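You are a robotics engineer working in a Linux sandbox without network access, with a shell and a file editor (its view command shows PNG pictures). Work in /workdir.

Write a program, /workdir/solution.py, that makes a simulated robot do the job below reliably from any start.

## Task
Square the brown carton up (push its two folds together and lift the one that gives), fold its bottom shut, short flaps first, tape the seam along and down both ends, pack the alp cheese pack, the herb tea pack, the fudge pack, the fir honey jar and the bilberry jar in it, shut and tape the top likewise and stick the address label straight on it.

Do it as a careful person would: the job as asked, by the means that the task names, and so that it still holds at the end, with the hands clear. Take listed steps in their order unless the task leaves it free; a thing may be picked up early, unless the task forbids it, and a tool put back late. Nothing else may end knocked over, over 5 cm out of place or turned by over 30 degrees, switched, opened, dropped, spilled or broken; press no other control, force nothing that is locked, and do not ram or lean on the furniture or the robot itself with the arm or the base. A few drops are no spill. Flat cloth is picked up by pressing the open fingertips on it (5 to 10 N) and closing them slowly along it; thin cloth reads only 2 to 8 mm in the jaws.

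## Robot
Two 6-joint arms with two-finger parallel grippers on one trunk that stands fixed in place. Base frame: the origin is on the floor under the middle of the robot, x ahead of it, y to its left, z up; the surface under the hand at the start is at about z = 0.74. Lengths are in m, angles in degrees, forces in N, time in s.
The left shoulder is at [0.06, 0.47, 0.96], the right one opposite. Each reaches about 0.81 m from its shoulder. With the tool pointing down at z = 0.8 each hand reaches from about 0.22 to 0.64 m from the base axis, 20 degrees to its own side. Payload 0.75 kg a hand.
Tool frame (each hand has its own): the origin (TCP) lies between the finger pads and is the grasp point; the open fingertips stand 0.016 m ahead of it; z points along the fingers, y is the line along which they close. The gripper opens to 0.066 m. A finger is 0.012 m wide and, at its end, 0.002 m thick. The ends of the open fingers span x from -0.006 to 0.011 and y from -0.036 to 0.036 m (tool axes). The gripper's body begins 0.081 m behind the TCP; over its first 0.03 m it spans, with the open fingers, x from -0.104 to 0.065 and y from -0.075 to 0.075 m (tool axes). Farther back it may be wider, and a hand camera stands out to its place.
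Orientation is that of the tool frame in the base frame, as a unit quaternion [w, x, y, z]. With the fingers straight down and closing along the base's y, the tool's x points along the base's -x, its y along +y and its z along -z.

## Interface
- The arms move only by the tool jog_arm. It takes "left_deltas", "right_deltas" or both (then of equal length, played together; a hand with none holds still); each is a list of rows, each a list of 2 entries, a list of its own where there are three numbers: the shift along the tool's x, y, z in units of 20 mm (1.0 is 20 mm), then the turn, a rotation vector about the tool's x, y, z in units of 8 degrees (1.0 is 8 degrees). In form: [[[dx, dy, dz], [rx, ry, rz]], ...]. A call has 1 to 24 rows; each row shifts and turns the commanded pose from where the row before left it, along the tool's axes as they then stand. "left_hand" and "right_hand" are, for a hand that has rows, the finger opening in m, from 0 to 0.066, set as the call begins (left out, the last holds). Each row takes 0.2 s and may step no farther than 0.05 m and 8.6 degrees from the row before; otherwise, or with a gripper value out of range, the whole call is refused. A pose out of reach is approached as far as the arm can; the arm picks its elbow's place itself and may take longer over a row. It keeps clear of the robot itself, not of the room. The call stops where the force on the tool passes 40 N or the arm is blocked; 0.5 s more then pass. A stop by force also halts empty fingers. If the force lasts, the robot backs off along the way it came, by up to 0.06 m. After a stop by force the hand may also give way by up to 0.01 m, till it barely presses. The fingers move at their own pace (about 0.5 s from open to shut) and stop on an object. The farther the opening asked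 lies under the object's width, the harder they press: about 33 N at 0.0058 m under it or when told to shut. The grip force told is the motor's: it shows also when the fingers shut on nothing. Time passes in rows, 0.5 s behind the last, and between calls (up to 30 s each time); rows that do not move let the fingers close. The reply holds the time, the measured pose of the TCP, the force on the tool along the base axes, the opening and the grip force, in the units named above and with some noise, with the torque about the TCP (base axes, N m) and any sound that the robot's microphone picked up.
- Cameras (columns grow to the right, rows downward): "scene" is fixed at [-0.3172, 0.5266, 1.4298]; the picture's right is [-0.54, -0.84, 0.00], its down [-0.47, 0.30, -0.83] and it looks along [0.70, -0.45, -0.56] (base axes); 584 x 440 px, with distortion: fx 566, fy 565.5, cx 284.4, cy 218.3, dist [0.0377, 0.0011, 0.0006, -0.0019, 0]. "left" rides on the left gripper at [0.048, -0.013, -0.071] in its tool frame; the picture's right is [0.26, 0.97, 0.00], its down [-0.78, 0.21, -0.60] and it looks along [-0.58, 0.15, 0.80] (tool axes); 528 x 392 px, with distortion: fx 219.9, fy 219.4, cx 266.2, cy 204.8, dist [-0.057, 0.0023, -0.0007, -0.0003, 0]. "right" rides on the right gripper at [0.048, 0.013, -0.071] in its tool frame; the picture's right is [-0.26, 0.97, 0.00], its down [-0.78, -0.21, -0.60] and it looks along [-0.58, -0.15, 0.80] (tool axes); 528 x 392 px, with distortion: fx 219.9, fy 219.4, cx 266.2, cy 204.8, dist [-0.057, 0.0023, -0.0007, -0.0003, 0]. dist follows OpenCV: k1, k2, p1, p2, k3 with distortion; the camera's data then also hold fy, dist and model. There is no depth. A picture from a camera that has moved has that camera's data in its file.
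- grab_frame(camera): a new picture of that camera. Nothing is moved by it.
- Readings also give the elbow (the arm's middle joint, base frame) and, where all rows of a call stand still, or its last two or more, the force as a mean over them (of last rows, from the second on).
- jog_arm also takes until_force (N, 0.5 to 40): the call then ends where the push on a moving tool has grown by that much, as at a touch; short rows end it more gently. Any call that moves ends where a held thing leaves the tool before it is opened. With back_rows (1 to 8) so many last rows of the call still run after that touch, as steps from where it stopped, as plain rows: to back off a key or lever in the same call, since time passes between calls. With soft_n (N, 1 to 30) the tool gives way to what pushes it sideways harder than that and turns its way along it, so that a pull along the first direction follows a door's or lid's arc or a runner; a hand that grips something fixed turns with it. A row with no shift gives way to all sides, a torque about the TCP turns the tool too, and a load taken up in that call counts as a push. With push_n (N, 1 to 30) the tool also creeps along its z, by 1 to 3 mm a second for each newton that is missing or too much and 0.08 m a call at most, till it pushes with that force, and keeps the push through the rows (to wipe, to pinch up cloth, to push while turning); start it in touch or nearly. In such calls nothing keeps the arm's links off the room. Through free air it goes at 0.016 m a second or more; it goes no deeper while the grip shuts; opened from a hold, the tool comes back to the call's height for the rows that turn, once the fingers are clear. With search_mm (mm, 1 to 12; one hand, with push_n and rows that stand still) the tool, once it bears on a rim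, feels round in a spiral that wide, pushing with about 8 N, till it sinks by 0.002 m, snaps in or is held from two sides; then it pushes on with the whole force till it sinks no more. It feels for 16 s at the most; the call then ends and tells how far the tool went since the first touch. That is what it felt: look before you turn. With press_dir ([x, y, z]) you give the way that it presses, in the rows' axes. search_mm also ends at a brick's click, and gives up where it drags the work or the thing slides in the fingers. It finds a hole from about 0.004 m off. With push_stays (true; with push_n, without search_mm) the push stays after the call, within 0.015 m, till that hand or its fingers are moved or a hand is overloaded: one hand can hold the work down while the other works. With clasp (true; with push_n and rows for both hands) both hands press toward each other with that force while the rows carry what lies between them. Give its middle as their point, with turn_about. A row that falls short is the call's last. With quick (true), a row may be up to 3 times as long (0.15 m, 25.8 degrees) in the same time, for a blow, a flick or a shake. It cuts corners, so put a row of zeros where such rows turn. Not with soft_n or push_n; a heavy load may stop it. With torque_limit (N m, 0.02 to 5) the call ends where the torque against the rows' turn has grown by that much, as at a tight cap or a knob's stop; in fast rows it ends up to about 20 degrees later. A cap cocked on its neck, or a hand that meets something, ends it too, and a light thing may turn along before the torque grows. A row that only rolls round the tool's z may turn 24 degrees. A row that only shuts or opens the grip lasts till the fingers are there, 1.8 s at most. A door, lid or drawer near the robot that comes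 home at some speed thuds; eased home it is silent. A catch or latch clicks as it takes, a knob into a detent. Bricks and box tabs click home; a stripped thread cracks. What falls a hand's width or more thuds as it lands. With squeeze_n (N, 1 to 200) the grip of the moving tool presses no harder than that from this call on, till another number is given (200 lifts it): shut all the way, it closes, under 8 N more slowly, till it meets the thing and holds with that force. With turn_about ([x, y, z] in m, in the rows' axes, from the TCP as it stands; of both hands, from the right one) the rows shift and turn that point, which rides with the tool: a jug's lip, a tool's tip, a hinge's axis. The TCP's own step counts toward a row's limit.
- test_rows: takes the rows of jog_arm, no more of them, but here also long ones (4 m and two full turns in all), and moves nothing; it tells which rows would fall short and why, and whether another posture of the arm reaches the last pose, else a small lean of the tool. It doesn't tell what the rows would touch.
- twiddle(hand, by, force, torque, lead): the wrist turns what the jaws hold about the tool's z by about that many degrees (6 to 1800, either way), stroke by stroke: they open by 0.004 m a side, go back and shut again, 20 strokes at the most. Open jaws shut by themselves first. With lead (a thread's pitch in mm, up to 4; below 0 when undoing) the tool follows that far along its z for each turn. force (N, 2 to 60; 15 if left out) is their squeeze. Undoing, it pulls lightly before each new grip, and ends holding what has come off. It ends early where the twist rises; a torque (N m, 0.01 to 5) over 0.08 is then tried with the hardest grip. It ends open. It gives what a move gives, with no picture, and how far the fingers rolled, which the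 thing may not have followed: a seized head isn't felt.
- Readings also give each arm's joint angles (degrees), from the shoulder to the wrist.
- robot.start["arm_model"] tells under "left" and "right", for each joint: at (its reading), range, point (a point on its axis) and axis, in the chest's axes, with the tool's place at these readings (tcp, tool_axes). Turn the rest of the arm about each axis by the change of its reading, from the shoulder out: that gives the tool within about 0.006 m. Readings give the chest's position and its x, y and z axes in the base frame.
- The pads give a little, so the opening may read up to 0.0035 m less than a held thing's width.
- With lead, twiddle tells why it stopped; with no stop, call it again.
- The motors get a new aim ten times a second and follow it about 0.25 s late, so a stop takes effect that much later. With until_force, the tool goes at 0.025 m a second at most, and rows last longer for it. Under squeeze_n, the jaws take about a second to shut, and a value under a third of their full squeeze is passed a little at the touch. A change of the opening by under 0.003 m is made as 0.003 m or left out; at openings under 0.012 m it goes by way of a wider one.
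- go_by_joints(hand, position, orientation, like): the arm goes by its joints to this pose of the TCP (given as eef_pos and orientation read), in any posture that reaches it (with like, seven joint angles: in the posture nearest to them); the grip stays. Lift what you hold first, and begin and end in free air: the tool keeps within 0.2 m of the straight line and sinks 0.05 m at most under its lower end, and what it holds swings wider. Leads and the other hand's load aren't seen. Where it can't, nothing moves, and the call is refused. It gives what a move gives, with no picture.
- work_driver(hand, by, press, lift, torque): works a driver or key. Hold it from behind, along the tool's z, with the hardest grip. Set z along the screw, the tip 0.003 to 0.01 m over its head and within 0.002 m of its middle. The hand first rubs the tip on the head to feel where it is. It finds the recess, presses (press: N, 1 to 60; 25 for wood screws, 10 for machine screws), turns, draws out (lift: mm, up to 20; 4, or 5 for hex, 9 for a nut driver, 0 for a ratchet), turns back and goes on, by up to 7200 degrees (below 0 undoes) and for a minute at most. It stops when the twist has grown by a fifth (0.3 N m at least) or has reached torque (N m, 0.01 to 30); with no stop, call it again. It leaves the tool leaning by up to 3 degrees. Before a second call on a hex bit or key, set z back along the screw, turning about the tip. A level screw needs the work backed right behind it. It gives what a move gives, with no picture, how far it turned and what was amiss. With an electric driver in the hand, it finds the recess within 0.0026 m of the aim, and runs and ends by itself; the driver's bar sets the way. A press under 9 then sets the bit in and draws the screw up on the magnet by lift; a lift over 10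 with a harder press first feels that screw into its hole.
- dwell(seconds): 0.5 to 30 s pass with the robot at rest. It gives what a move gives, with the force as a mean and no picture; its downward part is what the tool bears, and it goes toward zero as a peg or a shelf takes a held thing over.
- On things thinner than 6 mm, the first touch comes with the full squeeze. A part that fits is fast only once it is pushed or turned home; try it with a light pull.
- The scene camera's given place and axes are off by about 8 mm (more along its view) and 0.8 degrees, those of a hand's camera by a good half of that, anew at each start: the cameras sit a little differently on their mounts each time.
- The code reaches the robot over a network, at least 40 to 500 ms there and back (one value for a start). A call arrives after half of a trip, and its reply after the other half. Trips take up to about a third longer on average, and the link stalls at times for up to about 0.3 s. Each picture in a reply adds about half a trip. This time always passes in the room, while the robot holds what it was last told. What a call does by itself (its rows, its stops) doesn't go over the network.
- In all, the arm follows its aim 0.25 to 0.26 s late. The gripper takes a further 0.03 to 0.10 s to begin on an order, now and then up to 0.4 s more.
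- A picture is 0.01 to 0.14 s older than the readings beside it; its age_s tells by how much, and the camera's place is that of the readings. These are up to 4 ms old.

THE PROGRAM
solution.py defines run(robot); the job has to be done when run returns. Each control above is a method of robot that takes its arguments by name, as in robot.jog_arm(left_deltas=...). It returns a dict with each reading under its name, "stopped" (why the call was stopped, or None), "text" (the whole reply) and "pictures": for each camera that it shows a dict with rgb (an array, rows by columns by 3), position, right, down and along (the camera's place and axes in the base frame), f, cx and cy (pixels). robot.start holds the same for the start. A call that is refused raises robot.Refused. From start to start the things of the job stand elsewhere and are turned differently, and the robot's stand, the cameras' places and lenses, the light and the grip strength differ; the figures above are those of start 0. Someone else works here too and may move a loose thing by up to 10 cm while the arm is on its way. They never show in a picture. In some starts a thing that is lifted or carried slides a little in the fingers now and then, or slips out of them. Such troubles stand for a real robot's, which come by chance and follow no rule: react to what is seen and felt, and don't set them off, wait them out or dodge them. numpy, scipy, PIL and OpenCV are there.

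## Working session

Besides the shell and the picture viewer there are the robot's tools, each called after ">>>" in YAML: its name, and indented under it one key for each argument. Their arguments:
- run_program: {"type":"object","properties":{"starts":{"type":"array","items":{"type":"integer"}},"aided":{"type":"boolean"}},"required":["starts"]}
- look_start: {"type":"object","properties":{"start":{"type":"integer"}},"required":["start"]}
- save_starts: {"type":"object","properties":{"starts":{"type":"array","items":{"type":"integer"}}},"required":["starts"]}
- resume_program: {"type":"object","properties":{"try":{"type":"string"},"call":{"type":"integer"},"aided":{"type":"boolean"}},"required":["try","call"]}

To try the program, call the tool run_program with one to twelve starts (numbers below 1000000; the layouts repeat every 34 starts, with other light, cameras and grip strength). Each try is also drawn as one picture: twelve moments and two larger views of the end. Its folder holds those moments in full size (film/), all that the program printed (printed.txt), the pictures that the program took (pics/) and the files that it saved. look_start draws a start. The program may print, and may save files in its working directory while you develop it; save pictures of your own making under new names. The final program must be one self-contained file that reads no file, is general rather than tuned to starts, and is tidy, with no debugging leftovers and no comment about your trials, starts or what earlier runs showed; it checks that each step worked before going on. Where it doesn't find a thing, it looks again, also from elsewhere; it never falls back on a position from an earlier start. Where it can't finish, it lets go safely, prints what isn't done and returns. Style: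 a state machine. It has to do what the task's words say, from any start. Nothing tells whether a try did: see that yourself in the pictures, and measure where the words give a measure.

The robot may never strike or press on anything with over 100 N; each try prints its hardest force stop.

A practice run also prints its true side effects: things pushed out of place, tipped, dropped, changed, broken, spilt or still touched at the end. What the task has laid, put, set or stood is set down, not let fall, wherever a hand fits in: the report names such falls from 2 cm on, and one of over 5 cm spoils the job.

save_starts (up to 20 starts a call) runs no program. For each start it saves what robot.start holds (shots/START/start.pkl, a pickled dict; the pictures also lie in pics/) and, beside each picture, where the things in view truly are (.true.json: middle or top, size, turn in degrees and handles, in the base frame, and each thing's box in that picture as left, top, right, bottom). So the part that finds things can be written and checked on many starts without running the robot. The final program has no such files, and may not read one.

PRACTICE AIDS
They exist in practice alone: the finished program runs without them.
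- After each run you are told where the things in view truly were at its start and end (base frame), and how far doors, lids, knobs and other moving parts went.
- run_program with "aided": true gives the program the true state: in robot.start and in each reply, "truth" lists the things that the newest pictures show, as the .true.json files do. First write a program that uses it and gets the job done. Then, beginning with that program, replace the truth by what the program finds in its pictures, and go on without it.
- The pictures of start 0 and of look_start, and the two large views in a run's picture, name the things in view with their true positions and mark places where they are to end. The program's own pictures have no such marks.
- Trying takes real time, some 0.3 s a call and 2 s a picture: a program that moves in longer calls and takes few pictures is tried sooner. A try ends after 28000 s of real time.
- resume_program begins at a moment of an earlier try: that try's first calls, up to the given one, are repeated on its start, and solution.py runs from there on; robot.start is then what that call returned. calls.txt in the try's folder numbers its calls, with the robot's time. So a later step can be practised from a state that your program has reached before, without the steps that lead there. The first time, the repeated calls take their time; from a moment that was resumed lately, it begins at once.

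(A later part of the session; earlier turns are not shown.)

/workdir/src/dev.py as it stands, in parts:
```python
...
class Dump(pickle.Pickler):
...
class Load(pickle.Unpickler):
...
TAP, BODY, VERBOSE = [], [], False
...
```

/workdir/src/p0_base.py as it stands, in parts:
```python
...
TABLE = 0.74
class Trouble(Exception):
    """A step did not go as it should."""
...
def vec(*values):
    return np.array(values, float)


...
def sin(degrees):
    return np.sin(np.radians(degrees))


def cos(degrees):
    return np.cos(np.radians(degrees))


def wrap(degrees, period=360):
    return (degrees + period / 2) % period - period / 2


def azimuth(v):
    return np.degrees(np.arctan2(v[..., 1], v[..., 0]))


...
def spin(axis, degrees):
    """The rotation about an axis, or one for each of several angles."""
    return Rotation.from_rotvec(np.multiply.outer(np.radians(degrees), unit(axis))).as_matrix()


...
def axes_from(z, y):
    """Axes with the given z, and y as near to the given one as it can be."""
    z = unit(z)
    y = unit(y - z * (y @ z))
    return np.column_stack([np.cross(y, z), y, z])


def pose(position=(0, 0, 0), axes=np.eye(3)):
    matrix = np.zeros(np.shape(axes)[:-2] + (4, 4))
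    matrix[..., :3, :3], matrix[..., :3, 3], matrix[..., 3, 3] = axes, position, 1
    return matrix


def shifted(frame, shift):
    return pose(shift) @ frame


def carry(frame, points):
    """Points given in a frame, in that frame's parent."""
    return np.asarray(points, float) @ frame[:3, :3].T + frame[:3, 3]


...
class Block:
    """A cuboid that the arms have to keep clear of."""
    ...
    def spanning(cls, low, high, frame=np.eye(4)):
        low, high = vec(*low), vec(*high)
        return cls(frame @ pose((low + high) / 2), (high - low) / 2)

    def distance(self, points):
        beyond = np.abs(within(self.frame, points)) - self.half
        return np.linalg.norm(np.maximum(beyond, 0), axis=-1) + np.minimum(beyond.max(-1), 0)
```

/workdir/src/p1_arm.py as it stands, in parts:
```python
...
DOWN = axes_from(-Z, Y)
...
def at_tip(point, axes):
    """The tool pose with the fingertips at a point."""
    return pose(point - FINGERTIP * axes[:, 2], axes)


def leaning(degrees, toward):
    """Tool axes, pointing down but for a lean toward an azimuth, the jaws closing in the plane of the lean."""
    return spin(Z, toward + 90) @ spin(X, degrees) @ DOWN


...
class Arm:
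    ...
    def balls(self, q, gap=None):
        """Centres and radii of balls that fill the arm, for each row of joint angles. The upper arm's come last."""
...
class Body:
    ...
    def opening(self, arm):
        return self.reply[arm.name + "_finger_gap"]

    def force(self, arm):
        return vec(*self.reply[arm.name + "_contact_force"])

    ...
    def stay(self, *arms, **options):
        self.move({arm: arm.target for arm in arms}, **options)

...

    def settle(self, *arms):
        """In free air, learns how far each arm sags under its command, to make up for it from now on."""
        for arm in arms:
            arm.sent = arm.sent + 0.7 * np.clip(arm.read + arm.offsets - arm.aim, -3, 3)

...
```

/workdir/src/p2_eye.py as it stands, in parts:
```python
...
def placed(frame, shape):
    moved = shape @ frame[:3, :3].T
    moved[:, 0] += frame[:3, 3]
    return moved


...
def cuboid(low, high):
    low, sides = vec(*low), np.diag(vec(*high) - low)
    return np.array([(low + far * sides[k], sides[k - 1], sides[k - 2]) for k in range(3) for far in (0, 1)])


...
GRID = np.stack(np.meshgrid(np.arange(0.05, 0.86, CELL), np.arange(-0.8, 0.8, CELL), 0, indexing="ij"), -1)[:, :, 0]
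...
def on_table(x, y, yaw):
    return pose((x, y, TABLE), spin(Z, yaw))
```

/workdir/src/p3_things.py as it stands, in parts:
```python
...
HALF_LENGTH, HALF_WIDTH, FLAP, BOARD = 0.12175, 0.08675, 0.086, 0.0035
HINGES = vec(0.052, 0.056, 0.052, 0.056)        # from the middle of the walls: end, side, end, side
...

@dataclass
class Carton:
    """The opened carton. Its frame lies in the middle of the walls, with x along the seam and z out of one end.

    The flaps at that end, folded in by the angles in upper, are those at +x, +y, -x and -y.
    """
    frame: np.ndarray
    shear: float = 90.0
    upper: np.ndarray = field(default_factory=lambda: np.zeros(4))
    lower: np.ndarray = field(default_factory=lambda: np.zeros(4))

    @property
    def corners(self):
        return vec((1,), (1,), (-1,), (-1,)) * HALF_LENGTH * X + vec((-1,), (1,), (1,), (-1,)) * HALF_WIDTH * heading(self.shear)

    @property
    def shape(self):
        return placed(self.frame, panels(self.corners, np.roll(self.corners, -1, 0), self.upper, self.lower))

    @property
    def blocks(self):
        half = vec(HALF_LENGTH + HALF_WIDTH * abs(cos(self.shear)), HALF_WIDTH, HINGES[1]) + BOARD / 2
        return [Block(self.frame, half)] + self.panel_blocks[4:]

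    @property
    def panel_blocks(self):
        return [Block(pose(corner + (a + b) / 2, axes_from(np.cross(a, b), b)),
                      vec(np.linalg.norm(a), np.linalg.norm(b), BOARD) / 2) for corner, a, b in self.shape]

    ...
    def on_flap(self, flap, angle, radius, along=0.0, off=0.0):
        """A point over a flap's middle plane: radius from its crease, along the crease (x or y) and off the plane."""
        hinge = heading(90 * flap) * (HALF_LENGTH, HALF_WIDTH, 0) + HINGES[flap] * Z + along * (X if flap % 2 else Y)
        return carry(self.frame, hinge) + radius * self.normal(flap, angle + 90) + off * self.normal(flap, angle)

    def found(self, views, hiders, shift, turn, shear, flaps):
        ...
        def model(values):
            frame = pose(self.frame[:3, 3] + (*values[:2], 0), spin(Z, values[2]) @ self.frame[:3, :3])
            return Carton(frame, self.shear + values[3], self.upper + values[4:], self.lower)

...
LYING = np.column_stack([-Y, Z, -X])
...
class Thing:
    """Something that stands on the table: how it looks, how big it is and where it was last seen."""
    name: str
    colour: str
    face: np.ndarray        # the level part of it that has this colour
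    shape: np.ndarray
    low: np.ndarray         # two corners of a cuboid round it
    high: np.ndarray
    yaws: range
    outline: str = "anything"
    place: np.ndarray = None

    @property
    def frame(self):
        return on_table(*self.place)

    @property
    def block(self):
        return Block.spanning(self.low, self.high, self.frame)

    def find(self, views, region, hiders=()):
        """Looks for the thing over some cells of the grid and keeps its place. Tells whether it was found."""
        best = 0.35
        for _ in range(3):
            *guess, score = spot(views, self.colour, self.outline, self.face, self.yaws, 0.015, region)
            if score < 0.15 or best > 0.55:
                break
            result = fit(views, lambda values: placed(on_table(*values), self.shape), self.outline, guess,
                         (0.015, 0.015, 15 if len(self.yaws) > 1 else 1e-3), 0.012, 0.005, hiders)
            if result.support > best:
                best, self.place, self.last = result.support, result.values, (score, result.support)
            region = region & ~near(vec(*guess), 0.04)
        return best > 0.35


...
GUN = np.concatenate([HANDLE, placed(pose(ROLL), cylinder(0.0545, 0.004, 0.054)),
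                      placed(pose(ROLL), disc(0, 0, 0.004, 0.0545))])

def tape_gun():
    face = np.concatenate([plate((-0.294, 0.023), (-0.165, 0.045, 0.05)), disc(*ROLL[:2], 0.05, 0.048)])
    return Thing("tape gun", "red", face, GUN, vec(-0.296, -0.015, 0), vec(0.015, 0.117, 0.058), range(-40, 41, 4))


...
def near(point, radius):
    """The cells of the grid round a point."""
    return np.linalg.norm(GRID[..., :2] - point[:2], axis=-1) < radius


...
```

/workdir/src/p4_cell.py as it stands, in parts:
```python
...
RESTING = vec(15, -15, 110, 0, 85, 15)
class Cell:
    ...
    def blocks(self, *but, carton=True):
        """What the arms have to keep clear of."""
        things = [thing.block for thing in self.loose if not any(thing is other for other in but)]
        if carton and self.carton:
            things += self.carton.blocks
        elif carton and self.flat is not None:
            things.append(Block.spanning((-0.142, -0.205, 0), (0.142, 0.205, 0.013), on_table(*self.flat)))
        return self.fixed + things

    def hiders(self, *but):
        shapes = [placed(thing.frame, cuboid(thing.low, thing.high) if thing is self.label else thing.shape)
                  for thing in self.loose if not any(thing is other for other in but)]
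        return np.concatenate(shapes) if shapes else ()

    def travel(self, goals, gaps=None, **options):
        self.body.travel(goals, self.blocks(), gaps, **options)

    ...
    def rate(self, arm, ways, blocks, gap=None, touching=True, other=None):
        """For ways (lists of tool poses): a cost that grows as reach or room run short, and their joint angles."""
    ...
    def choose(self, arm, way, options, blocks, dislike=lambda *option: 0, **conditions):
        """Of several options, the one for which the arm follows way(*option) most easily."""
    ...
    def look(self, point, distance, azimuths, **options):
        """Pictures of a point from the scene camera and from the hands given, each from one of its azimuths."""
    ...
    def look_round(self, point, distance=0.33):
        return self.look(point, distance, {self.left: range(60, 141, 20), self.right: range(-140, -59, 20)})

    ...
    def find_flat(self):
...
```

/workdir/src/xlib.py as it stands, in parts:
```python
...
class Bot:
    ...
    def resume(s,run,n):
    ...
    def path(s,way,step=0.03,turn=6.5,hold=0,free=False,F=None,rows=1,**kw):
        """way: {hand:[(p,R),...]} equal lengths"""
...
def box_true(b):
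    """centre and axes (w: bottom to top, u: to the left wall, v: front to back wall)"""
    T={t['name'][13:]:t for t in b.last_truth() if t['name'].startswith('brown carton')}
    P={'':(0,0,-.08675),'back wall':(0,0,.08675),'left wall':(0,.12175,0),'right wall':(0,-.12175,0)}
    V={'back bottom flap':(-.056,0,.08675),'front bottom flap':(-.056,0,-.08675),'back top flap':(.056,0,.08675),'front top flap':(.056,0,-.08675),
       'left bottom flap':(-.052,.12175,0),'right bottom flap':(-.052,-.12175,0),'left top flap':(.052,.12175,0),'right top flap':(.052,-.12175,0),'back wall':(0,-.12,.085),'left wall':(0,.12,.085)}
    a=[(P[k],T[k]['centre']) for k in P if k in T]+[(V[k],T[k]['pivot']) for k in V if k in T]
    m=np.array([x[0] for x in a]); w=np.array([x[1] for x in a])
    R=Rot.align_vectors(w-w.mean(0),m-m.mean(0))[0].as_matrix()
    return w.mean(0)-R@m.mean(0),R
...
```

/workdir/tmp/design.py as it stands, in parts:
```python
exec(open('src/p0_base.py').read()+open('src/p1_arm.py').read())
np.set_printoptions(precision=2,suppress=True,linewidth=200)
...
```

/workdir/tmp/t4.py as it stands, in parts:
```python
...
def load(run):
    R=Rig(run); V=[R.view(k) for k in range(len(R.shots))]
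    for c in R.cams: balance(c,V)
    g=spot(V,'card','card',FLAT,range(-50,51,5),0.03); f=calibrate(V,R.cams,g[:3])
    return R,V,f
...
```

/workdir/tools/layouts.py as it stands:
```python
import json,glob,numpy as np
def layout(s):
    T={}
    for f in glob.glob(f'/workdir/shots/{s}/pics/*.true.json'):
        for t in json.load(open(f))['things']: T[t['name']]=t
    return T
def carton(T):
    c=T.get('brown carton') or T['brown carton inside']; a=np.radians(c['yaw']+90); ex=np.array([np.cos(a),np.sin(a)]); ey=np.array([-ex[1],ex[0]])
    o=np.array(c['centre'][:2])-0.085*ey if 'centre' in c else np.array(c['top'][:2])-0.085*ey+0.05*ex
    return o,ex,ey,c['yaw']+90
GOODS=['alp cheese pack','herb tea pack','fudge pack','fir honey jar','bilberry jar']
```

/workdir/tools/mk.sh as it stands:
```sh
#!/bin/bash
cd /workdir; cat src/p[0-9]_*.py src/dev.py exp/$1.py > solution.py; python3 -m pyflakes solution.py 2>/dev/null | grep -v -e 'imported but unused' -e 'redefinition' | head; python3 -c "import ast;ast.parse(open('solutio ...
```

```bash
cd /workdir; cat > src/p5_setup.py <<'E'


# ---------------------------------------------------------------- setting the carton up

PLATE = 0.18                # how far the robot's base plate reaches over the table
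FOLD = 0.205
STANDING = HINGES[1] + FLAP
SEAM_AZIMUTH = 145
# While the carton is squared: the angle of its walls, where its left fold is pushed to, and with what force.
RAISING = vec((15, FOLD, 10), (30, FOLD, 7), (45, 0.18, 6), (60, 0.15, 5), (72, 0.12, 5), (84, 0.11, 5))
SQUARED = RAISING[-1, 1] - 0.12
ROLLS = (0, 180)


def left_at_fold(flat, shear, fold, along, lean, swing, roll):
    axes = leaning(np.interp(shear, (30, 70), (lean, 42)), 90 + swing) @ spin(Z, roll)
    return flat @ at_tip(vec(along, fold + 0.002, 0), axes)


def right_at_fold(flat, shear, fold, along, swing, late_swing, roll):
    corner = vec(along, fold - 0.24 - 0.17 * cos(shear), 0.0035 + 0.17 * sin(shear))
    axes = leaning(np.interp(shear, (30, 90), (26, 45)), np.interp(shear, (30, 90), (swing, late_swing)) - 90)
    return flat @ at_tip(corner + 0.002 * vec(0, -cos(shear / 2), sin(shear / 2)), axes @ spin(Z, roll))


def fold_ways(flat):
    """For either hand: its way while the carton is squared, as a function of its options, and those options."""
    stages = [(0, FOLD + 0.006), (30, FOLD), (45, 0.18), (60, 0.15), (84, 0.11)]
    return [(lambda *option: [left_at_fold(flat, *stage, *option) for stage in stages],
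             list(itertools.product((0.015, -0.02, 0.035), (22, 14, 6), (-20, 0, 20), ROLLS))),
            (lambda *option: [right_at_fold(flat, *stage, *option) for stage in stages + [(110, 0.11), (137, 0.11)]],
             list(itertools.product((-0.02, -0.038, 0.01, 0.038), (-15, -35, 10), (-30, -10), ROLLS)))]


class SetUp(Cell):
    """The steps that turn the flat carton into a box that stands with its bottom up."""

    def squaring_place(self):
        """The nearest place for the flat carton at which both hands can square it, and how hard that is."""
        rim = carry(np.eye(4), [(x, y, 0.005) for x in np.linspace(-0.142, 0.142, 13) for y in (-FOLD, FOLD)]
                    + [(x, y, 0.005) for x in (-0.142, 0.142) for y in np.linspace(-FOLD, FOLD, 17)])
        raised = vec(*itertools.product((-0.142, 0.142), (-0.19, 0.23), (0.09,)))
        blocks = self.blocks(carton=False)

        def room(place):
            return min(block.distance(carry(on_table(*place), rim)).min() for block in blocks)

        def effort(move):
            return 0.5 * move.any() + 8 * np.linalg.norm(move * (1, 1, 0.003))

        moves = vec(*itertools.product(np.arange(-0.06, 0.15, 0.02).round(3), np.arange(-0.04, 0.05, 0.01).round(3),
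                                       range(-32, 33, 8)))
        best, least, wanted = self.flat, np.inf, min(room(self.flat) - 0.001, 0.004)
        for move in sorted(moves, key=effort):
            place = self.flat + move
            corners = carry(on_table(*place), raised)
            if effort(move) > least:
                break
            if (corners[:, 0].min() < PLATE + 0.012 or place[0] < self.edge + 0.06 or abs(place[2]) > 32
                    or self.fixed[0].distance(corners).min() < 0.005
                    or any(room(self.flat + share * move) < wanted for share in (1, 0.66, 0.33))):
                continue
            cost = effort(move)
            for arm, (way, options) in reversed(list(zip(self.arms, fold_ways(on_table(*place))))):
                if cost < least:
                    cost += self.rate(arm, [way(*option) for option in options], blocks, gap=0)[0].min()
            if cost < least:
                best, least = place, cost
        return best, least
E
cat >> tools/off.py <<'E'
import types
def fake(st,cls):
    sys.path.insert(0,'/workdir/tools'); import layouts as LY
    T=LY.layout(st); c=cls(types.SimpleNamespace(start=pickle.load(open(f'/workdir/shots/{st}/start.pkl','rb'))))
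    o,_,_,a=LY.carton(T); c.flat=np.r_[o,a]; c.loose=[]; c.missing=[]
    for g in c.goods+[c.gun,c.label]:
        t=T.get(g.name if g is not c.gun else 'red tape gun')
        if not t: c.missing.append(g.name); continue
        F=on_table(*t['centre'][:2],t['yaw']+90*(g is c.label))
        if g is c.gun: F=F@pose((0.141,-0.051,0))
        g.place=np.r_[F[:2,3],wrap(azimuth(F[:3,0]))]; c.loose.append(g)
    foot=T['leaflet']['centre'][0]-0.115 if 'leaflet' in T else 0.66
    c.edge=foot-0.42; c.fixed=[Block.spanning((0,-0.36,-0.1),(0.2,0.36,0.31),pose((foot-0.01,0,TABLE),spin(Y,22)))]
    for a in c.arms: a.aim=RESTING.copy()
    return c
E
cat > tmp/t8.py <<'E'
exec(open('/workdir/tools/off.py').read())
from multiprocessing import Pool
def f(st):
    c=fake(st,SetUp); t0=time.time(); p,k=c.squaring_place(); return f'{st} {c.flat} -> {p-c.flat} {k:.1f} {time.time()-t0:.0f}s {len(c.missing)}'
print(os.cpu_count()); print('\n'.join(Pool(4).map(f,range(34))))
E
export OMP_NUM_THREADS=1; time python3 tmp/t8.py
```

```text
2
0 [ 0.426 -0.079 27.   ] -> [0. 0. 0.] 0.0 0s 1
1 [0.418 0.    0.   ] -> [0. 0. 0.] 0.0 0s 1
2 [ 0.405  0.041 11.   ] -> [0. 0. 0.] 0.0 0s 1
3 [ 0.468 -0.1    0.   ] -> [0. 0. 0.] 0.0 0s 1
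4 [ 0.289 -0.009 12.   ] -> [  0.06   0.   -16.  ] 1.1 0s 1
5 [0.368 0.05  0.   ] -> [0. 0. 0.] 0.0 0s 1
6 [ 0.423 -0.035 12.   ] -> [0. 0. 0.] 0.0 0s 1
7 [0.451 0.037 5.   ] -> [ -0.04   0.02 -24.  ] 2.0 5s 0
8 [ 0.351 -0.128 31.   ] -> [  0.     0.04 -32.  ] 4.1 6s 0
9 [ 0.418 -0.1    0.   ] -> [0. 0. 0.] 0.3 0s 1
10 [ 0.468 -0.1    0.   ] -> [0. 0. 8.] 0.7 1s 1
11 [ 0.488 -0.068  7.   ] -> [0. 0. 0.] 0.1 0s 1
12 [ 0.354 -0.056  8.   ] -> [0.02 0.   0.  ] 0.7 1s 1
13 [ 0.429 -0.036  0.   ] -> [0. 0. 0.] 0.0 0s 1
14 [0.418 0.1   0.   ] -> [-0.04  0.02 -8.  ] 2.1 5s 0
15 [0.418 0.    0.   ] -> [0. 0. 0.] 0.0 0s 1
16 [ 0.445 -0.085  9.   ] -> [0. 0. 0.] 0.0 0s 1
17 [ 0.432 -0.036 21.   ] -> [0. 0. 0.] 0.0 0s 1
18 [  0.384   0.12  -15.   ] -> [0. 0. 0.] 0.1 0s 0
19 [0.461 0.108 5.   ] -> [0. 0. 0.] 0.0 0s 1
20 [  0.45    0.121 -11.   ] -> [-0.02  0.03 -8.  ] 0.9 4s 0
21 [ 0.379 -0.05   7.   ] -> [0. 0. 0.] 0.0 0s 1
22 [ 0.349  0.03  14.   ] -> [ 0.02  0.   -8.  ] 0.8 0s 1
23 [0.418 0.    0.   ] -> [0. 0. 0.] 0.0 0s 1
24 [ 0.42  -0.029 16.   ] -> [0. 0. 0.] 0.0 0s 1
25 [ 0.433  0.054 -4.   ] -> [ -0.02   0.04 -16.  ] 1.3 3s 0
26 [ 0.444 -0.057  3.   ] -> [0. 0. 0.] 0.0 0s 1
27 [ 0.342 -0.128  7.   ] -> [0.02 0.   0.  ] 0.7 0s 1
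28 [ 0.338  0.062 13.   ] -> [ 0.02 -0.02 -8.  ] 0.8 0s 1
29 [ 0.468 -0.1    0.   ] -> [-0.02  0.    8.  ] 0.8 2s 1
30 [ 0.368 -0.05   0.   ] -> [0. 0. 0.] 0.0 0s 1
31 [ 0.435 -0.107 -8.   ] -> [ 0.   -0.01  0.  ] 0.6 0s 1
32 [0.468 0.05  0.   ] -> [-0.06  0.02 -8.  ] 5.5 2s 0
33 [  0.36    0.019 -25.   ] -> [ 0.02  0.   16.  ] 1.0 1s 1
real	0m11.368s
user	0m18.658s
sys	0m0.193s
```

```bash
cd /workdir; python3 - <<'E'
exec(open('/workdir/tools/off.py').read())
print([(st,fake(st,SetUp).missing) for st in range(34)][:12])
import layouts as LY
print([ (n) for n in LY.layout(0)][-12:], [n for n in LY.layout(7) if 'carton' not in n]); print(glob.glob('/workdir/shots/0/pics/*'), os.listdir('/workdir/pics')[:8])
E
```

```text
[(0, ['tape gun']), (1, ['tape gun']), (2, ['tape gun']), (3, ['tape gun']), (4, ['tape gun']), (5, ['tape gun']), (6, ['tape gun']), (7, []), (8, []), (9, ['tape gun']), (10, ['tape gun']), (11, ['tape gun'])]
['fudge pack', 'fir honey jar', 'bilberry jar', 'address label', 'brown carton left bottom flap', 'brown carton front bottom flap', 'brown carton left wall', 'brown carton back bottom flap', 'brown carton back wall', 'brown carton left top flap', 'brown carton front top flap', 'brown carton back top flap'] ['alp cheese pack', 'herb tea pack', 'fudge pack', 'fir honey jar', 'bilberry jar', 'address label', 'label feeder', 'red tape gun']
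['/workdir/shots/0/pics/000_scene.png', '/workdir/shots/0/pics/000_left.json', '/workdir/shots/0/pics/000_left.png', '/workdir/shots/0/pics/000_scene.json', '/workdir/shots/0/pics/000_scene.true.json', '/workdir/shots/0/pics/000_right.true.json', '/workdir/shots/0/pics/000_right.png', '/workdir/shots/0/pics/000_left.true.json', '/workdir/shots/0/pics/000_right.json'] []
```

```bash
cd /workdir; python3 - <<'E'
s=open('src/p1_arm.py').read()
s=s.replace('''    def settle(self, *arms):''','''    def feel(self, directions, limit, stride=0.004):
        """Moves hands on till each meets something, and leaves them just touching. Tells how far each went."""
        starts = {arm: arm.target for arm in directions}
        for _ in range(int(limit / stride) + 2):
            free = [arm for arm, way in directions.items() if (arm.target - arm.where)[:3, 3] @ way < 0.003]
            if not free:
                break
            self.move({arm: shifted(arm.target, stride * directions[arm]) for arm in free})
        else:
            raise Trouble("a hand did not meet what it felt for")
        gone = {arm: ((arm.where - starts[arm])[:3, 3] @ way) * way for arm, way in directions.items()}
        self.move({arm: shifted(starts[arm], gone[arm]) for arm in directions}, rest=0)
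        return gone

    def settle(self, *arms):''')
open('src/p1_arm.py','w').write(s)
s=open('src/p3_things.py').read()
s=s.replace('''            frame = pose(self.frame[:3, 3] + (*values[:2], 0), spin(Z, values[2]) @ self.frame[:3, :3])
''','''            rise = self.frame[2, 1] * HALF_WIDTH * (sin(self.shear + values[3]) - sin(self.shear))
            frame = pose(self.frame[:3, 3] + (*values[:2], rise), spin(Z, values[2]) @ self.frame[:3, :3])
''')
open('src/p3_things.py','w').write(s)
s=open('src/p4_cell.py').read()
s+='''
    def find_carton(self, views, shift=0.015, turn=6, shear=3, flaps=3):
        """Brings what is known of the opened carton up to date, given how far it may be off."""
        carton, result = self.carton.found(views, self.hiders(), shift, turn, shear, flaps)
        if result.support < 0.4:
            raise Trouble("the carton does not show where it should be")
        self.carton = carton

    def find_thing(self, thing, distance=0.22, arm=None):
        """Takes a close look at a thing, and a wider one if it has been moved."""
        arm = arm or (self.left if thing.place[1] > 0 else self.right)
        for radius, farther in (0.02, 1), (0.14, 1.5), (0.3, 1.7):
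            centre = thing.block.frame[:3, 3]
            toward = azimuth(arm.shoulder - centre)
            views = self.look(centre, distance * farther, {arm: toward + vec(-40, 0, 40)}, elevations=(65, 80))
            if farther > 1:
                views += self.look(centre, distance * farther, {arm: toward + vec(-100, 100)})
            region = near(thing.place, radius) & (GRID[..., 0] > self.edge)
            for other in self.loose:
                if other is not thing and other.colour == thing.colour:
                    region &= other.block.distance(GRID + (TABLE + 0.01) * Z) > 0
            if thing.find(views[:1] if farther == 1 else views, region, self.hiders(thing)):
                return self.find_thing(thing, distance, arm) if farther > 1 else None
        raise Trouble(f"the {thing.name} was not found")

    def approach(self, goals, gaps, backs, step=0.015):
        """Travels to points short of the goals by the given shifts, then goes straight in."""
        self.travel({arm: shifted(goal, backs[arm]) for arm, goal in goals.items()}, gaps)
        self.body.move(goals, step=step)
'''
open('src/p4_cell.py','w').write(s)

s=open('src/p5_setup.py').read()
a=s.index('class SetUp')
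s=s[:a]+'''def outline(low, high, frame):
    """Points round the foot of a cuboid."""
    sides = np.linspace(vec(*low[:2]), vec(*high[:2]), 15)
    points = [(x, y) for x in sides[:, 0] for y in sides[[0, -1], 1]] + [(x, y) for x in sides[[0, -1], 0] for y in sides[:, 1]]
    return carry(frame, np.c_[points, np.full(len(points), 0.005)])


def flat_outline(place):
    return outline((-STANDING, -FOLD), (STANDING, FOLD), on_table(*place))


def room(points, blocks):
    return min(block.distance(points).min() for block in blocks)


def effort(move):
    """The trouble of moving a thing over the table."""
    return 0.5 * move.any() + 8 * np.linalg.norm(move * (1, 1, 0.003))


def gun_grip(place):
    return on_table(*place) @ pose((-0.196, 0.0345, 0.025), spin(Z, 180) @ DOWN)


def lying(place, shear):
    return on_table(*place) @ pose((BOARD / 2 + HALF_WIDTH * sin(shear)) * Z, LYING)


class SetUp(Cell):
    """The steps that turn the flat carton into a box that stands with its bottom up."""

    def squaring_cost(self, arm, place, blocks):
        way, options = fold_ways(on_table(*place))[self.arms.index(arm)]
        return self.rate(arm, [way(*option) for option in options], blocks, gap=0)[0].min()

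    def squaring_place(self):
        """The nearest place for the flat carton at which it can be squared, once the tape gun is out of the way."""
        raised = vec(*itertools.product((-STANDING, STANDING), (-0.19, 0.23), (0.09,)))
        blocks, but_gun = self.blocks(carton=False), self.blocks(self.gun, carton=False)
        moves = vec(*itertools.product(np.arange(-6, 15, 2) / 100, np.arange(-4, 5) / 100, range(-32, 33, 8)))
        best, least, wanted = self.flat, np.inf, min(room(flat_outline(self.flat), blocks) - 0.002, 0.004)
        for move in sorted(moves, key=effort):
            place = self.flat + move
            corners = carry(on_table(*place), raised)
            if effort(move) > least:
                break
            if (corners[:, 0].min() > PLATE + 0.012 and place[0] > self.edge + 0.06 and abs(place[2]) < 32
                    and room(corners, self.fixed) > 0.005
                    and all(room(flat_outline(self.flat + share * move), but_gun) > wanted for share in (1, 0.5))):
                cost = (effort(move) + 30 * max(wanted - room(flat_outline(place), blocks), 0)
                        + sum(self.squaring_cost(arm, place, but_gun) for arm in self.arms))
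                if cost < least:
                    best, least = place, cost
        return best

    def gun_place(self, flat):
        """The nearest place for the tape gun at which it leaves room to square the carton."""
        others = self.blocks(self.gun)
        moves = vec(*itertools.product(np.arange(-8, 9, 2) / 100, np.arange(-8, 1) / 100, range(-24, 25, 8)))
        free = self.squaring_cost(self.right, flat, self.blocks(self.gun, carton=False))
        best, least = self.gun.place, np.inf
        for move in sorted(moves, key=effort):
            if effort(move) > least:
                break
            gun = replace(self.gun, place=self.gun.moved(move))
            foot = placed(gun.frame, GUN)[:, 0] * (1, 1, 0) + (TABLE + 0.005) * Z
            if move.any() and (room(np.vstack([foot, carry(gun.frame, [0.015 * X])]), others) < 0.012
                               or foot[:, 0].min() < max(PLATE + 0.01, self.edge - 0.03)
                               or room(flat_outline(flat), gun.blocks) < 0.01):
                continue
            cost = effort(move) + self.squaring_cost(self.right, flat, gun.blocks + others[:-1]) - free
            cost += self.rate(self.right, [[gun_grip(gun.place)]], others, gap=0.05)[0][0]
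            if cost < least:
                best, least = gun.place, cost
        return best

    def take_gun(self):
        self.find_thing(self.gun, 0.26, self.right)
        self.approach({self.right: gun_grip(self.gun.place)}, {self.right: 0.055}, {self.right: 0.09 * Z})
        self.body.grip(self.right, 0)
        if not 0.013 < self.body.opening(self.right) < 0.027:
            raise Trouble("the tape gun's handle is not in the hand")

    def leave_gun(self):
        self.body.grip(self.right, 0.055)
        self.body.move({self.right: shifted(self.right.target, 0.09 * Z)})

    def drag_flat(self, place):
        """Presses the open fingertips on the flat carton and draws it to a place."""
        def hands(at, height):
            return {arm: on_table(*at) @ at_tip(vec(0.02, -0.11 * arm.mirror, height), DOWN) for arm in self.arms}

        self.approach(hands(self.flat, 0.017), {arm: 0.04 for arm in self.arms}, {arm: 0.05 * Z for arm in self.arms})
        gone = self.body.feel({arm: -Z for arm in self.arms}, 0.02)
        self.body.stay(*self.arms, push={arm: -10 * Z for arm in self.arms})
        ends = hands(place + 0.12 * (place - self.flat), 0.017)
        self.body.move({arm: shifted(ends[arm], gone[arm]) for arm in self.arms}, step=0.006, turn=1.5)
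        self.body.move({arm: shifted(arm.where, 0.05 * Z) for arm in self.arms}, push={arm: 0 * Z for arm in self.arms})
        self.flat = place

    def make_room(self):
        """Shifts the tape gun and the flat carton where they would be in the way of squaring."""
        place = self.squaring_place()
        aside = self.gun_place(place)
        if (aside != self.gun.place).any():
            self.take_gun()
            self.body.move({self.right: gun_grip(aside)}, step=0.008, turn=2.5)
            self.gun.place = aside
            self.leave_gun()
            self.find_thing(self.gun, 0.26, self.right)
        for _ in range(2):
            if np.any(np.abs(place - self.flat) > (0.009, 0.009, 4)):
                self.drag_flat(place)
                self.find_flat()

    def square(self):
        """Pushes the folds together and lifts the right one till the walls stand, then sets their creases."""
        body, left, right = self.body, self.left, self.right
        self.find_flat()
        flat, blocks = on_table(*self.flat), self.blocks(carton=False)
        options = {arm: self.choose(arm, way, choices, blocks, lambda *option, first=choices[0]: 0.1 * sum(
            a != b for a, b in zip(option[:3], first)), gap=0) for arm, (way, choices) in zip(self.arms, fold_ways(flat))}
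        inward = {arm: arm.mirror * flat[:3, 1] for arm in self.arms}
        errors = {left: 0 * Z, right: -0.0035 * Z}

        def hands(shear, fold, out=0.0):
            return {arm: shifted(way(flat, shear, fold, *options[arm]), errors[arm] - out * inward[arm])
                    for arm, way in ((left, left_at_fold), (right, right_at_fold))}

        def squeeze(force, shear=0):
            return {left: force * inward[left] - 2 * Z,
                    right: force * (cos(0.41 * shear) * inward[right] - sin(0.41 * shear) * Z)}

        starts = hands(0, FOLD, 0.006)
        self.approach({arm: shifted(starts[arm], 0.003 * Z) for arm in self.arms}, {left: 0, right: 0},
                      {arm: -0.07 * starts[arm][:3, 2] for arm in self.arms}, 0.012)
        for arm, gone in body.feel({left: -Z, right: -Z}, 0.016).items():
            errors[arm] += gone + (0.003 + 0.0065 * (arm is right)) * Z
        body.move(hands(0, FOLD, 0.006), step=0.003, rest=2)
        body.move(hands(0, FOLD), rows=4, rest=2, push=squeeze(7))
        for arm in self.arms:
            errors[arm] += np.clip((arm.where - arm.target)[:3, 3] @ inward[arm], -0.008, 0.008) * inward[arm]
        body.move({left: hands(0, FOLD)[left], right: shifted(hands(0, FOLD)[right], 0.022 * Z)}, step=0.006)
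        body.stay(left, right, rows=2, rest=2, push=squeeze(12))
        for shear, fold, force in RAISING:
            body.move(hands(shear, fold), step=0.012, push=squeeze(force, shear))
        body.stay(left, right, rows=3, push={left: 0 * Z, right: 2 * inward[right] - 7 * Z})
        body.move({left: shifted(left.target, 0.05 * Z - 0.03 * inward[left])})
        centre = carry(flat, (SQUARED - HALF_WIDTH * cos(84)) * Y)
        self.carton = Carton(lying((*centre[:2], self.flat[2]), 84), 84)
        try:
            self.find_carton(self.look(self.carton.frame[:3, 3], 0.33, {left: range(120, 181, 20)}), 0.015, 6, 6, 1)
        except Trouble:
            self.carton = None
            raise
        for shears, force in ((100, 115, 128, 137, 139), 6), ((120, 105, 90, 80), 0):
            body.move({right: [hands(shear, RAISING[-1, 1])[right] for shear in shears]}, step=0.012, rest=3,
                      push={right: -force * Z})
        body.move({right: shifted(right.target, 0.04 * Z - 0.04 * inward[right])}, step=0.012)
        self.carton.shear = 90
        self.find_carton(self.look(self.carton.frame[:3, 3], 0.33, {left: range(140, 181, 20), right: range(-160, -119, 20)}),
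                         0.02, 8, 8, 1)

    def work_place(self):
        """Where the carton is to stand: near the middle, and clear of everything else."""
        blocks = self.blocks(carton=False)

        def cost(place):
            foot = outline((-HALF_LENGTH, -HALF_WIDTH), (HALF_LENGTH, HALF_WIDTH), on_table(*place))
            return (np.linalg.norm((place[:2] - (0.36, -0.005)) * (1.5, 1)) + 3 * max(0.04 - room(foot, blocks), 0)
                    + 9 * max(self.edge + 0.09 - place[0], 0))

        return min(vec(*itertools.product(np.arange(35, 44) / 100, np.arange(-8, 11) / 100, [SEAM_AZIMUTH])), key=cost)

    def stand_up(self):
        """Takes the carton by its uppermost bottom flap and stands it on its other end."""
        body, left = self.body, self.left
        start, goal = self.carton.frame, self.work_place()
        yaw = azimuth(-start[:3, 2])
        stages = [(0, 0, 0, BOARD / 2 - 0.00175), (15, 0.1, 0, 0.01), (40, 0.3, 0.15, 0.025), (65, 0.55, 0.45, 0.04),
                  (85, 0.8, 0.8, 0.03), (90, 1, 1, 0.02), (90, 1, 1, 0.008)]
        frames = [pose((*(start[:2, 3] + moved * (goal[:2] - start[:2, 3])),
                        TABLE + lift + STANDING * sin(pitch) + (HALF_WIDTH + BOARD / 2) * cos(pitch)),
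                       spin(Z, yaw + turned * (goal[2] - 90 - yaw)) @ spin(Y, pitch) @ LYING)
                  for pitch, moved, turned, lift in stages]

        def way(slant, roll):
            grip = pose((0, HALF_WIDTH, HINGES[1] + 0.072), spin(Y, slant) @ axes_from(-Z, Y) @ spin(Z, roll))
            return [frames[0] @ grip @ pose(-0.05 * Z)] + [frame @ grip for frame in frames]

        self.travel({self.right: RESTING})
        poses = way(*self.choose(left, way, itertools.product(range(-48, 25, 12), ROLLS), self.blocks(carton=False),
                                 lambda slant, roll: abs(slant) / 100, gap=0.04, other=self.right.balls(RESTING)))
        self.approach({left: poses[1]}, {left: 0.04}, {left: (poses[0] - poses[1])[:3, 3]})
        body.grip(left, 0)
        if not 0.0005 < body.opening(left) < 0.006:
            raise Trouble("the flap is not in the hand")
        body.move({left: poses[2:-1]}, step=0.015, turn=4)
        body.move({left: poses[-1]}, step=0.005, rest=2)
        body.grip(left, 0.03)
        body.move({left: shifted(left.target @ pose(-0.06 * Z), 0.02 * Z)}, step=0.015)
        self.carton = Carton(on_table(*goal) @ pose(STANDING * Z), 180 - (180 - self.carton.shear))
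        self.find_carton(self.look_round(self.carton.frame[:3, 3]), 0.025, 10, 5, (2, 2, 2, 8))

    def fold_short_flaps(self, deepest):
        """Folds both short flaps at once, so that the pushes cancel, and on past level to set their creases."""
        carton, u, v = self.carton, *self.carton.frame[:3, :2].T
        flaps = {self.left: 0, self.right: 2}

        def hands(angle, off=0.0):
            radius, upright = np.interp(angle, (90, 115), (0.06, 0.04)), np.interp(angle, (90, 135), (0, 1))
            pointing = {self.left: -Z + (0.35 * upright - 0.3) * u, self.right: -Z - 0.2 * v - 0.05 * upright * u}
            return {arm: at_tip(carton.on_flap(flap, angle, radius, -0.025 * (arm is self.right),
                                               off + 0.002 + 0.007 * abs(cos(angle))),
                                axes_from(pointing[arm], np.cross(pointing[arm], u))) for arm, flap in flaps.items()}

        def sweep(angles, **options):
            self.body.move({arm: [hands(angle)[arm] for angle in angles] for arm in flaps}, **options)

        first = min(carton.upper[::2])
        self.approach(hands(first, 0.015), {arm: 0 for arm in flaps}, {arm: 0.06 * Z for arm in flaps})
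        sweep(np.linspace(first + 10, deepest, 9), step=0.012, rest=3)
        sweep(np.linspace(deepest - 20, 60, 4), step=0.015, rest=0)
        self.body.move({arm: shifted(arm.target, 0.07 * Z) for arm in flaps})
        carton.upper[::2] = 0.56 * deepest

    def fold_bottom(self):
        for deepest in 158, 168:
            self.fold_short_flaps(deepest)
            self.find_carton(self.look_round(self.carton.frame[:3, 3] + 0.04 * Z), 0.012, 5, 3, (8, 4, 8, 4))
            if min(self.carton.upper[::2]) > 84:
                return
        raise Trouble("the short flaps don't stay down")
'''
s=s.replace("(0, 0, 0, BOARD / 2 - 0.00175)","(0, 0, 0, 0)").replace("180 - (180 - self.carton.shear))","self.carton.shear)")
open('src/p5_setup.py','w').write(s)
s=open('src/p3_things.py').read()
s=s.replace('''    def find(self, views, region''','''    @property
    def blocks(self):
        return [Block.spanning(low, high, self.frame) for low, high in self.parts] or [self.block]

    def moved(self, move):
        """Its place after a shift, and a turn about its middle."""
        middle = (self.low + self.high) / 2
        return self.place + move + (spin(Z, self.place[2]) - spin(Z, self.place[2] + move[2])) @ middle

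    def find(self, views, region''').replace('''    place: np.ndarray = None
''','''    parts: tuple = ()       # smaller cuboids that fit it better
    place: np.ndarray = None
''').replace('''    return Thing("tape gun", "red", face, GUN, vec(-0.296, -0.015, 0), vec(0.015, 0.117, 0.058), range(-40, 41, 4))''','''    return Thing("tape gun", "red", face, GUN, vec(-0.296, -0.015, 0), vec(0.015, 0.117, 0.058), range(-60, 61, 4),
                 parts=GUN_PARTS)''').replace('''

def tape_gun():''','''GUN_PARTS = (((-0.296, 0.022, 0), (-0.165, 0.047, 0.047)), ((-0.167, 0.01, 0), (-0.057, 0.095, 0.058)),
             ((-0.146, 0.005, 0), (-0.078, 0.116, 0.058)), ((-0.08, -0.015, 0), (0.015, 0.045, 0.058)))


def tape_gun():''')
open('src/p3_things.py','w').write(s)
s=open('src/p4_cell.py').read()
s=s.replace("things = [thing.block for thing in self.loose if not any(thing is other for other in but)]","things = [block for thing in self.loose if thing not in but for block in thing.blocks]").replace("for thing in self.loose if not any(thing is other for other in but)]","for thing in self.loose if thing not in but]")
open('src/p4_cell.py','w').write(s)
s=open('src/p3_things.py').read().replace("@dataclass\nclass Thing","@dataclass(eq=False)\nclass Thing"); open('src/p3_things.py','w').write(s)
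E
cat > src/p9_job.py <<'E'


# ---------------------------------------------------------------- the state machine

class Job(SetUp):
    STATES = ["survey", "make_room", "square", "stand_up", "fold_bottom"]

    def __init__(self, robot):
        super().__init__(robot)
        self.state = self.STATES[0]

    def step(self):
        following = getattr(self, self.state)()
        self.state = following or (self.STATES + ["done"])[self.STATES.index(self.state) + 1]
E
cat >> src/dev.py <<'E'

def say(*a): print(f'[{TAP[0].n} {BODY[0].reply["time"]:.0f}s]',' '.join(' '.join(map(str,a)).split()).replace('[ ','[').replace('. ',' ').replace('.]',']'))
def true_box():
    T={t['name'][13:]:t for t in TAP[0].fresh or [] if t['name'].startswith('brown carton')}
    V={'back bottom flap':(-.056,0,.08675),'front bottom flap':(-.056,0,-.08675),'back top flap':(.056,0,.08675),'front top flap':(.056,0,-.08675),
       'left bottom flap':(-.052,.12175,0),'right bottom flap':(-.052,-.12175,0),'left top flap':(.052,.12175,0),'right top flap':(.052,-.12175,0)}
    a=[(V[k],T[k]['pivot']) for k in V if k in T]
    if len(a)<3: return 'unseen'
    m=np.array([x[0] for x in a]); w=np.array([x[1] for x in a]); R=Rotation.align_vectors(w-w.mean(0),m-m.mean(0))[0].as_matrix(); c=w.mean(0)-R@m.mean(0)
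    ax=[t['axis'] for k,t in T.items() if k[:4] in('back','fron') and 'flap' in k]
    return f"{c} az {wrap(azimuth(vec(*ax[0]))-90,180)+90 if ax else 0:.0f} up {R[2,0]:.2f} "+' '.join(f"{k[0]}{k.split()[1][0].upper()}{t['now']:.0f}" for k,t in sorted(T.items()) if 'now' in t and abs(t['now'])>1.5)
_found=Carton.found
def found(s,views,*a):
    c,r=_found(s,views,*a); say('  box',c.frame[:3,3],f'az {wrap(azimuth(c.frame[:3,0])-90,180)+90:.0f} sh {c.shear:.0f}',c.upper.round(),f'sup {r.support:.2f}','| true',true_box())
    FITS.append(dict(n=TAP[0].n,k=len(views),frame=c.frame,shear=c.shear,upper=c.upper.copy(),lower=c.lower,before=(s.frame,s.shear,s.upper.copy()),args=a)); return c,r
Carton.found=found; FITS=[]
_find=Thing.find
def find(s,views,*a):
    ok=_find(s,views,*a); t=TAP[0].truth.get(s.name if 'gun' not in s.name else 'red tape gun')
    if len(views)<10 or not ok: say('  thing',s.name,ok and s.place,ok and np.round(s.last,2),t and (t['centre'],t.get('yaw')))
    return ok
Thing.find=find
def drive(robot,resume=None,until='done',state=None):
    if resume:
        robot.n=resume[1]; job=Load(open(f'/workdir/runs/{resume[0]}/snap_{resume[1]}.pkl','rb')).load(); BODY[:]=[job.body]
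        if state: job.state=state
    else: job=Job(robot)
    try:
        while job.state not in(until,'done'):
            Dump(open(f'snap_{robot.n}.pkl','wb')).dump(job); say(job.state); job.step()
        Dump(open(f'snap_{robot.n}.pkl','wb')).dump(job); say('end')
    finally:
        pickle.dump(dict(fits=FITS,offsets=[a.offsets for a in job.arms],cams=[(c.correction,c.table_colour) for c in job.cameras.values()]),open('extra.pkl','wb'))
    return job
E
cat > exp/j.py <<'E'
def main(robot): drive(robot)
E
cat > tmp/t8.py <<'E'
exec(open('/workdir/tools/off.py').read())
for st in range(34):
    c=fake(st,SetUp)
    if c.missing: continue
    t0=time.time(); p=c.squaring_place(); g=c.gun_place(p); mid=lambda q:carry(on_table(*q),(-.14,.05,0))[:2]; d=np.r_[mid(g)-mid(c.gun.place),g[2]-c.gun.place[2]]; c.gun.place=g
    print(st,c.flat,p-c.flat,d,[round(c.squaring_cost(a,p,c.blocks(carton=False)),1) for a in c.arms],c.work_place(),f'{time.time()-t0:.0f}s')
E
python3 tmp/t8.py; bash tools/mk.sh j
```

```text
7 [0.451 0.037 5.   ] [0. 0. 0.] [-0.02 -0.03  0.  ] [np.float64(0.0), np.float64(0.0)] [  0.36  -0.01 145.  ] 1s
8 [ 0.351 -0.128 31.   ] [  0.04   0.02 -16.  ] [ 0.04 -0.03 16.  ] [np.float64(0.0), np.float64(0.0)] [  0.36  -0.03 145.  ] 3s
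14 [0.418 0.1   0.   ] [0. 0. 0.] [0. 0. 0.] [np.float64(0.0), np.float64(0.8)] [  0.36   0.05 145.  ] 1s
18 [  0.384   0.12  -15.   ] [0. 0. 0.] [0. 0. 0.] [np.float64(0.0), np.float64(0.0)] [  0.36  -0.01 145.  ] 0s
20 [  0.45    0.121 -11.   ] [0. 0. 0.] [0. 0. 0.] [np.float64(0.0), np.float64(0.7)] [  0.35   0.08 145.  ] 0s
25 [ 0.433  0.054 -4.   ] [0. 0. 0.] [0. 0. 0.] [np.float64(0.0), np.float64(0.4)] [  0.36   0.   145.  ] 0s
32 [0.468 0.05  0.   ] [-0.02 -0.02 16.  ] [-0.06 -0.03 -8.  ] [np.float64(0.0), np.float64(0.0)] [  0.36  -0.01 145.  ] 4s
```

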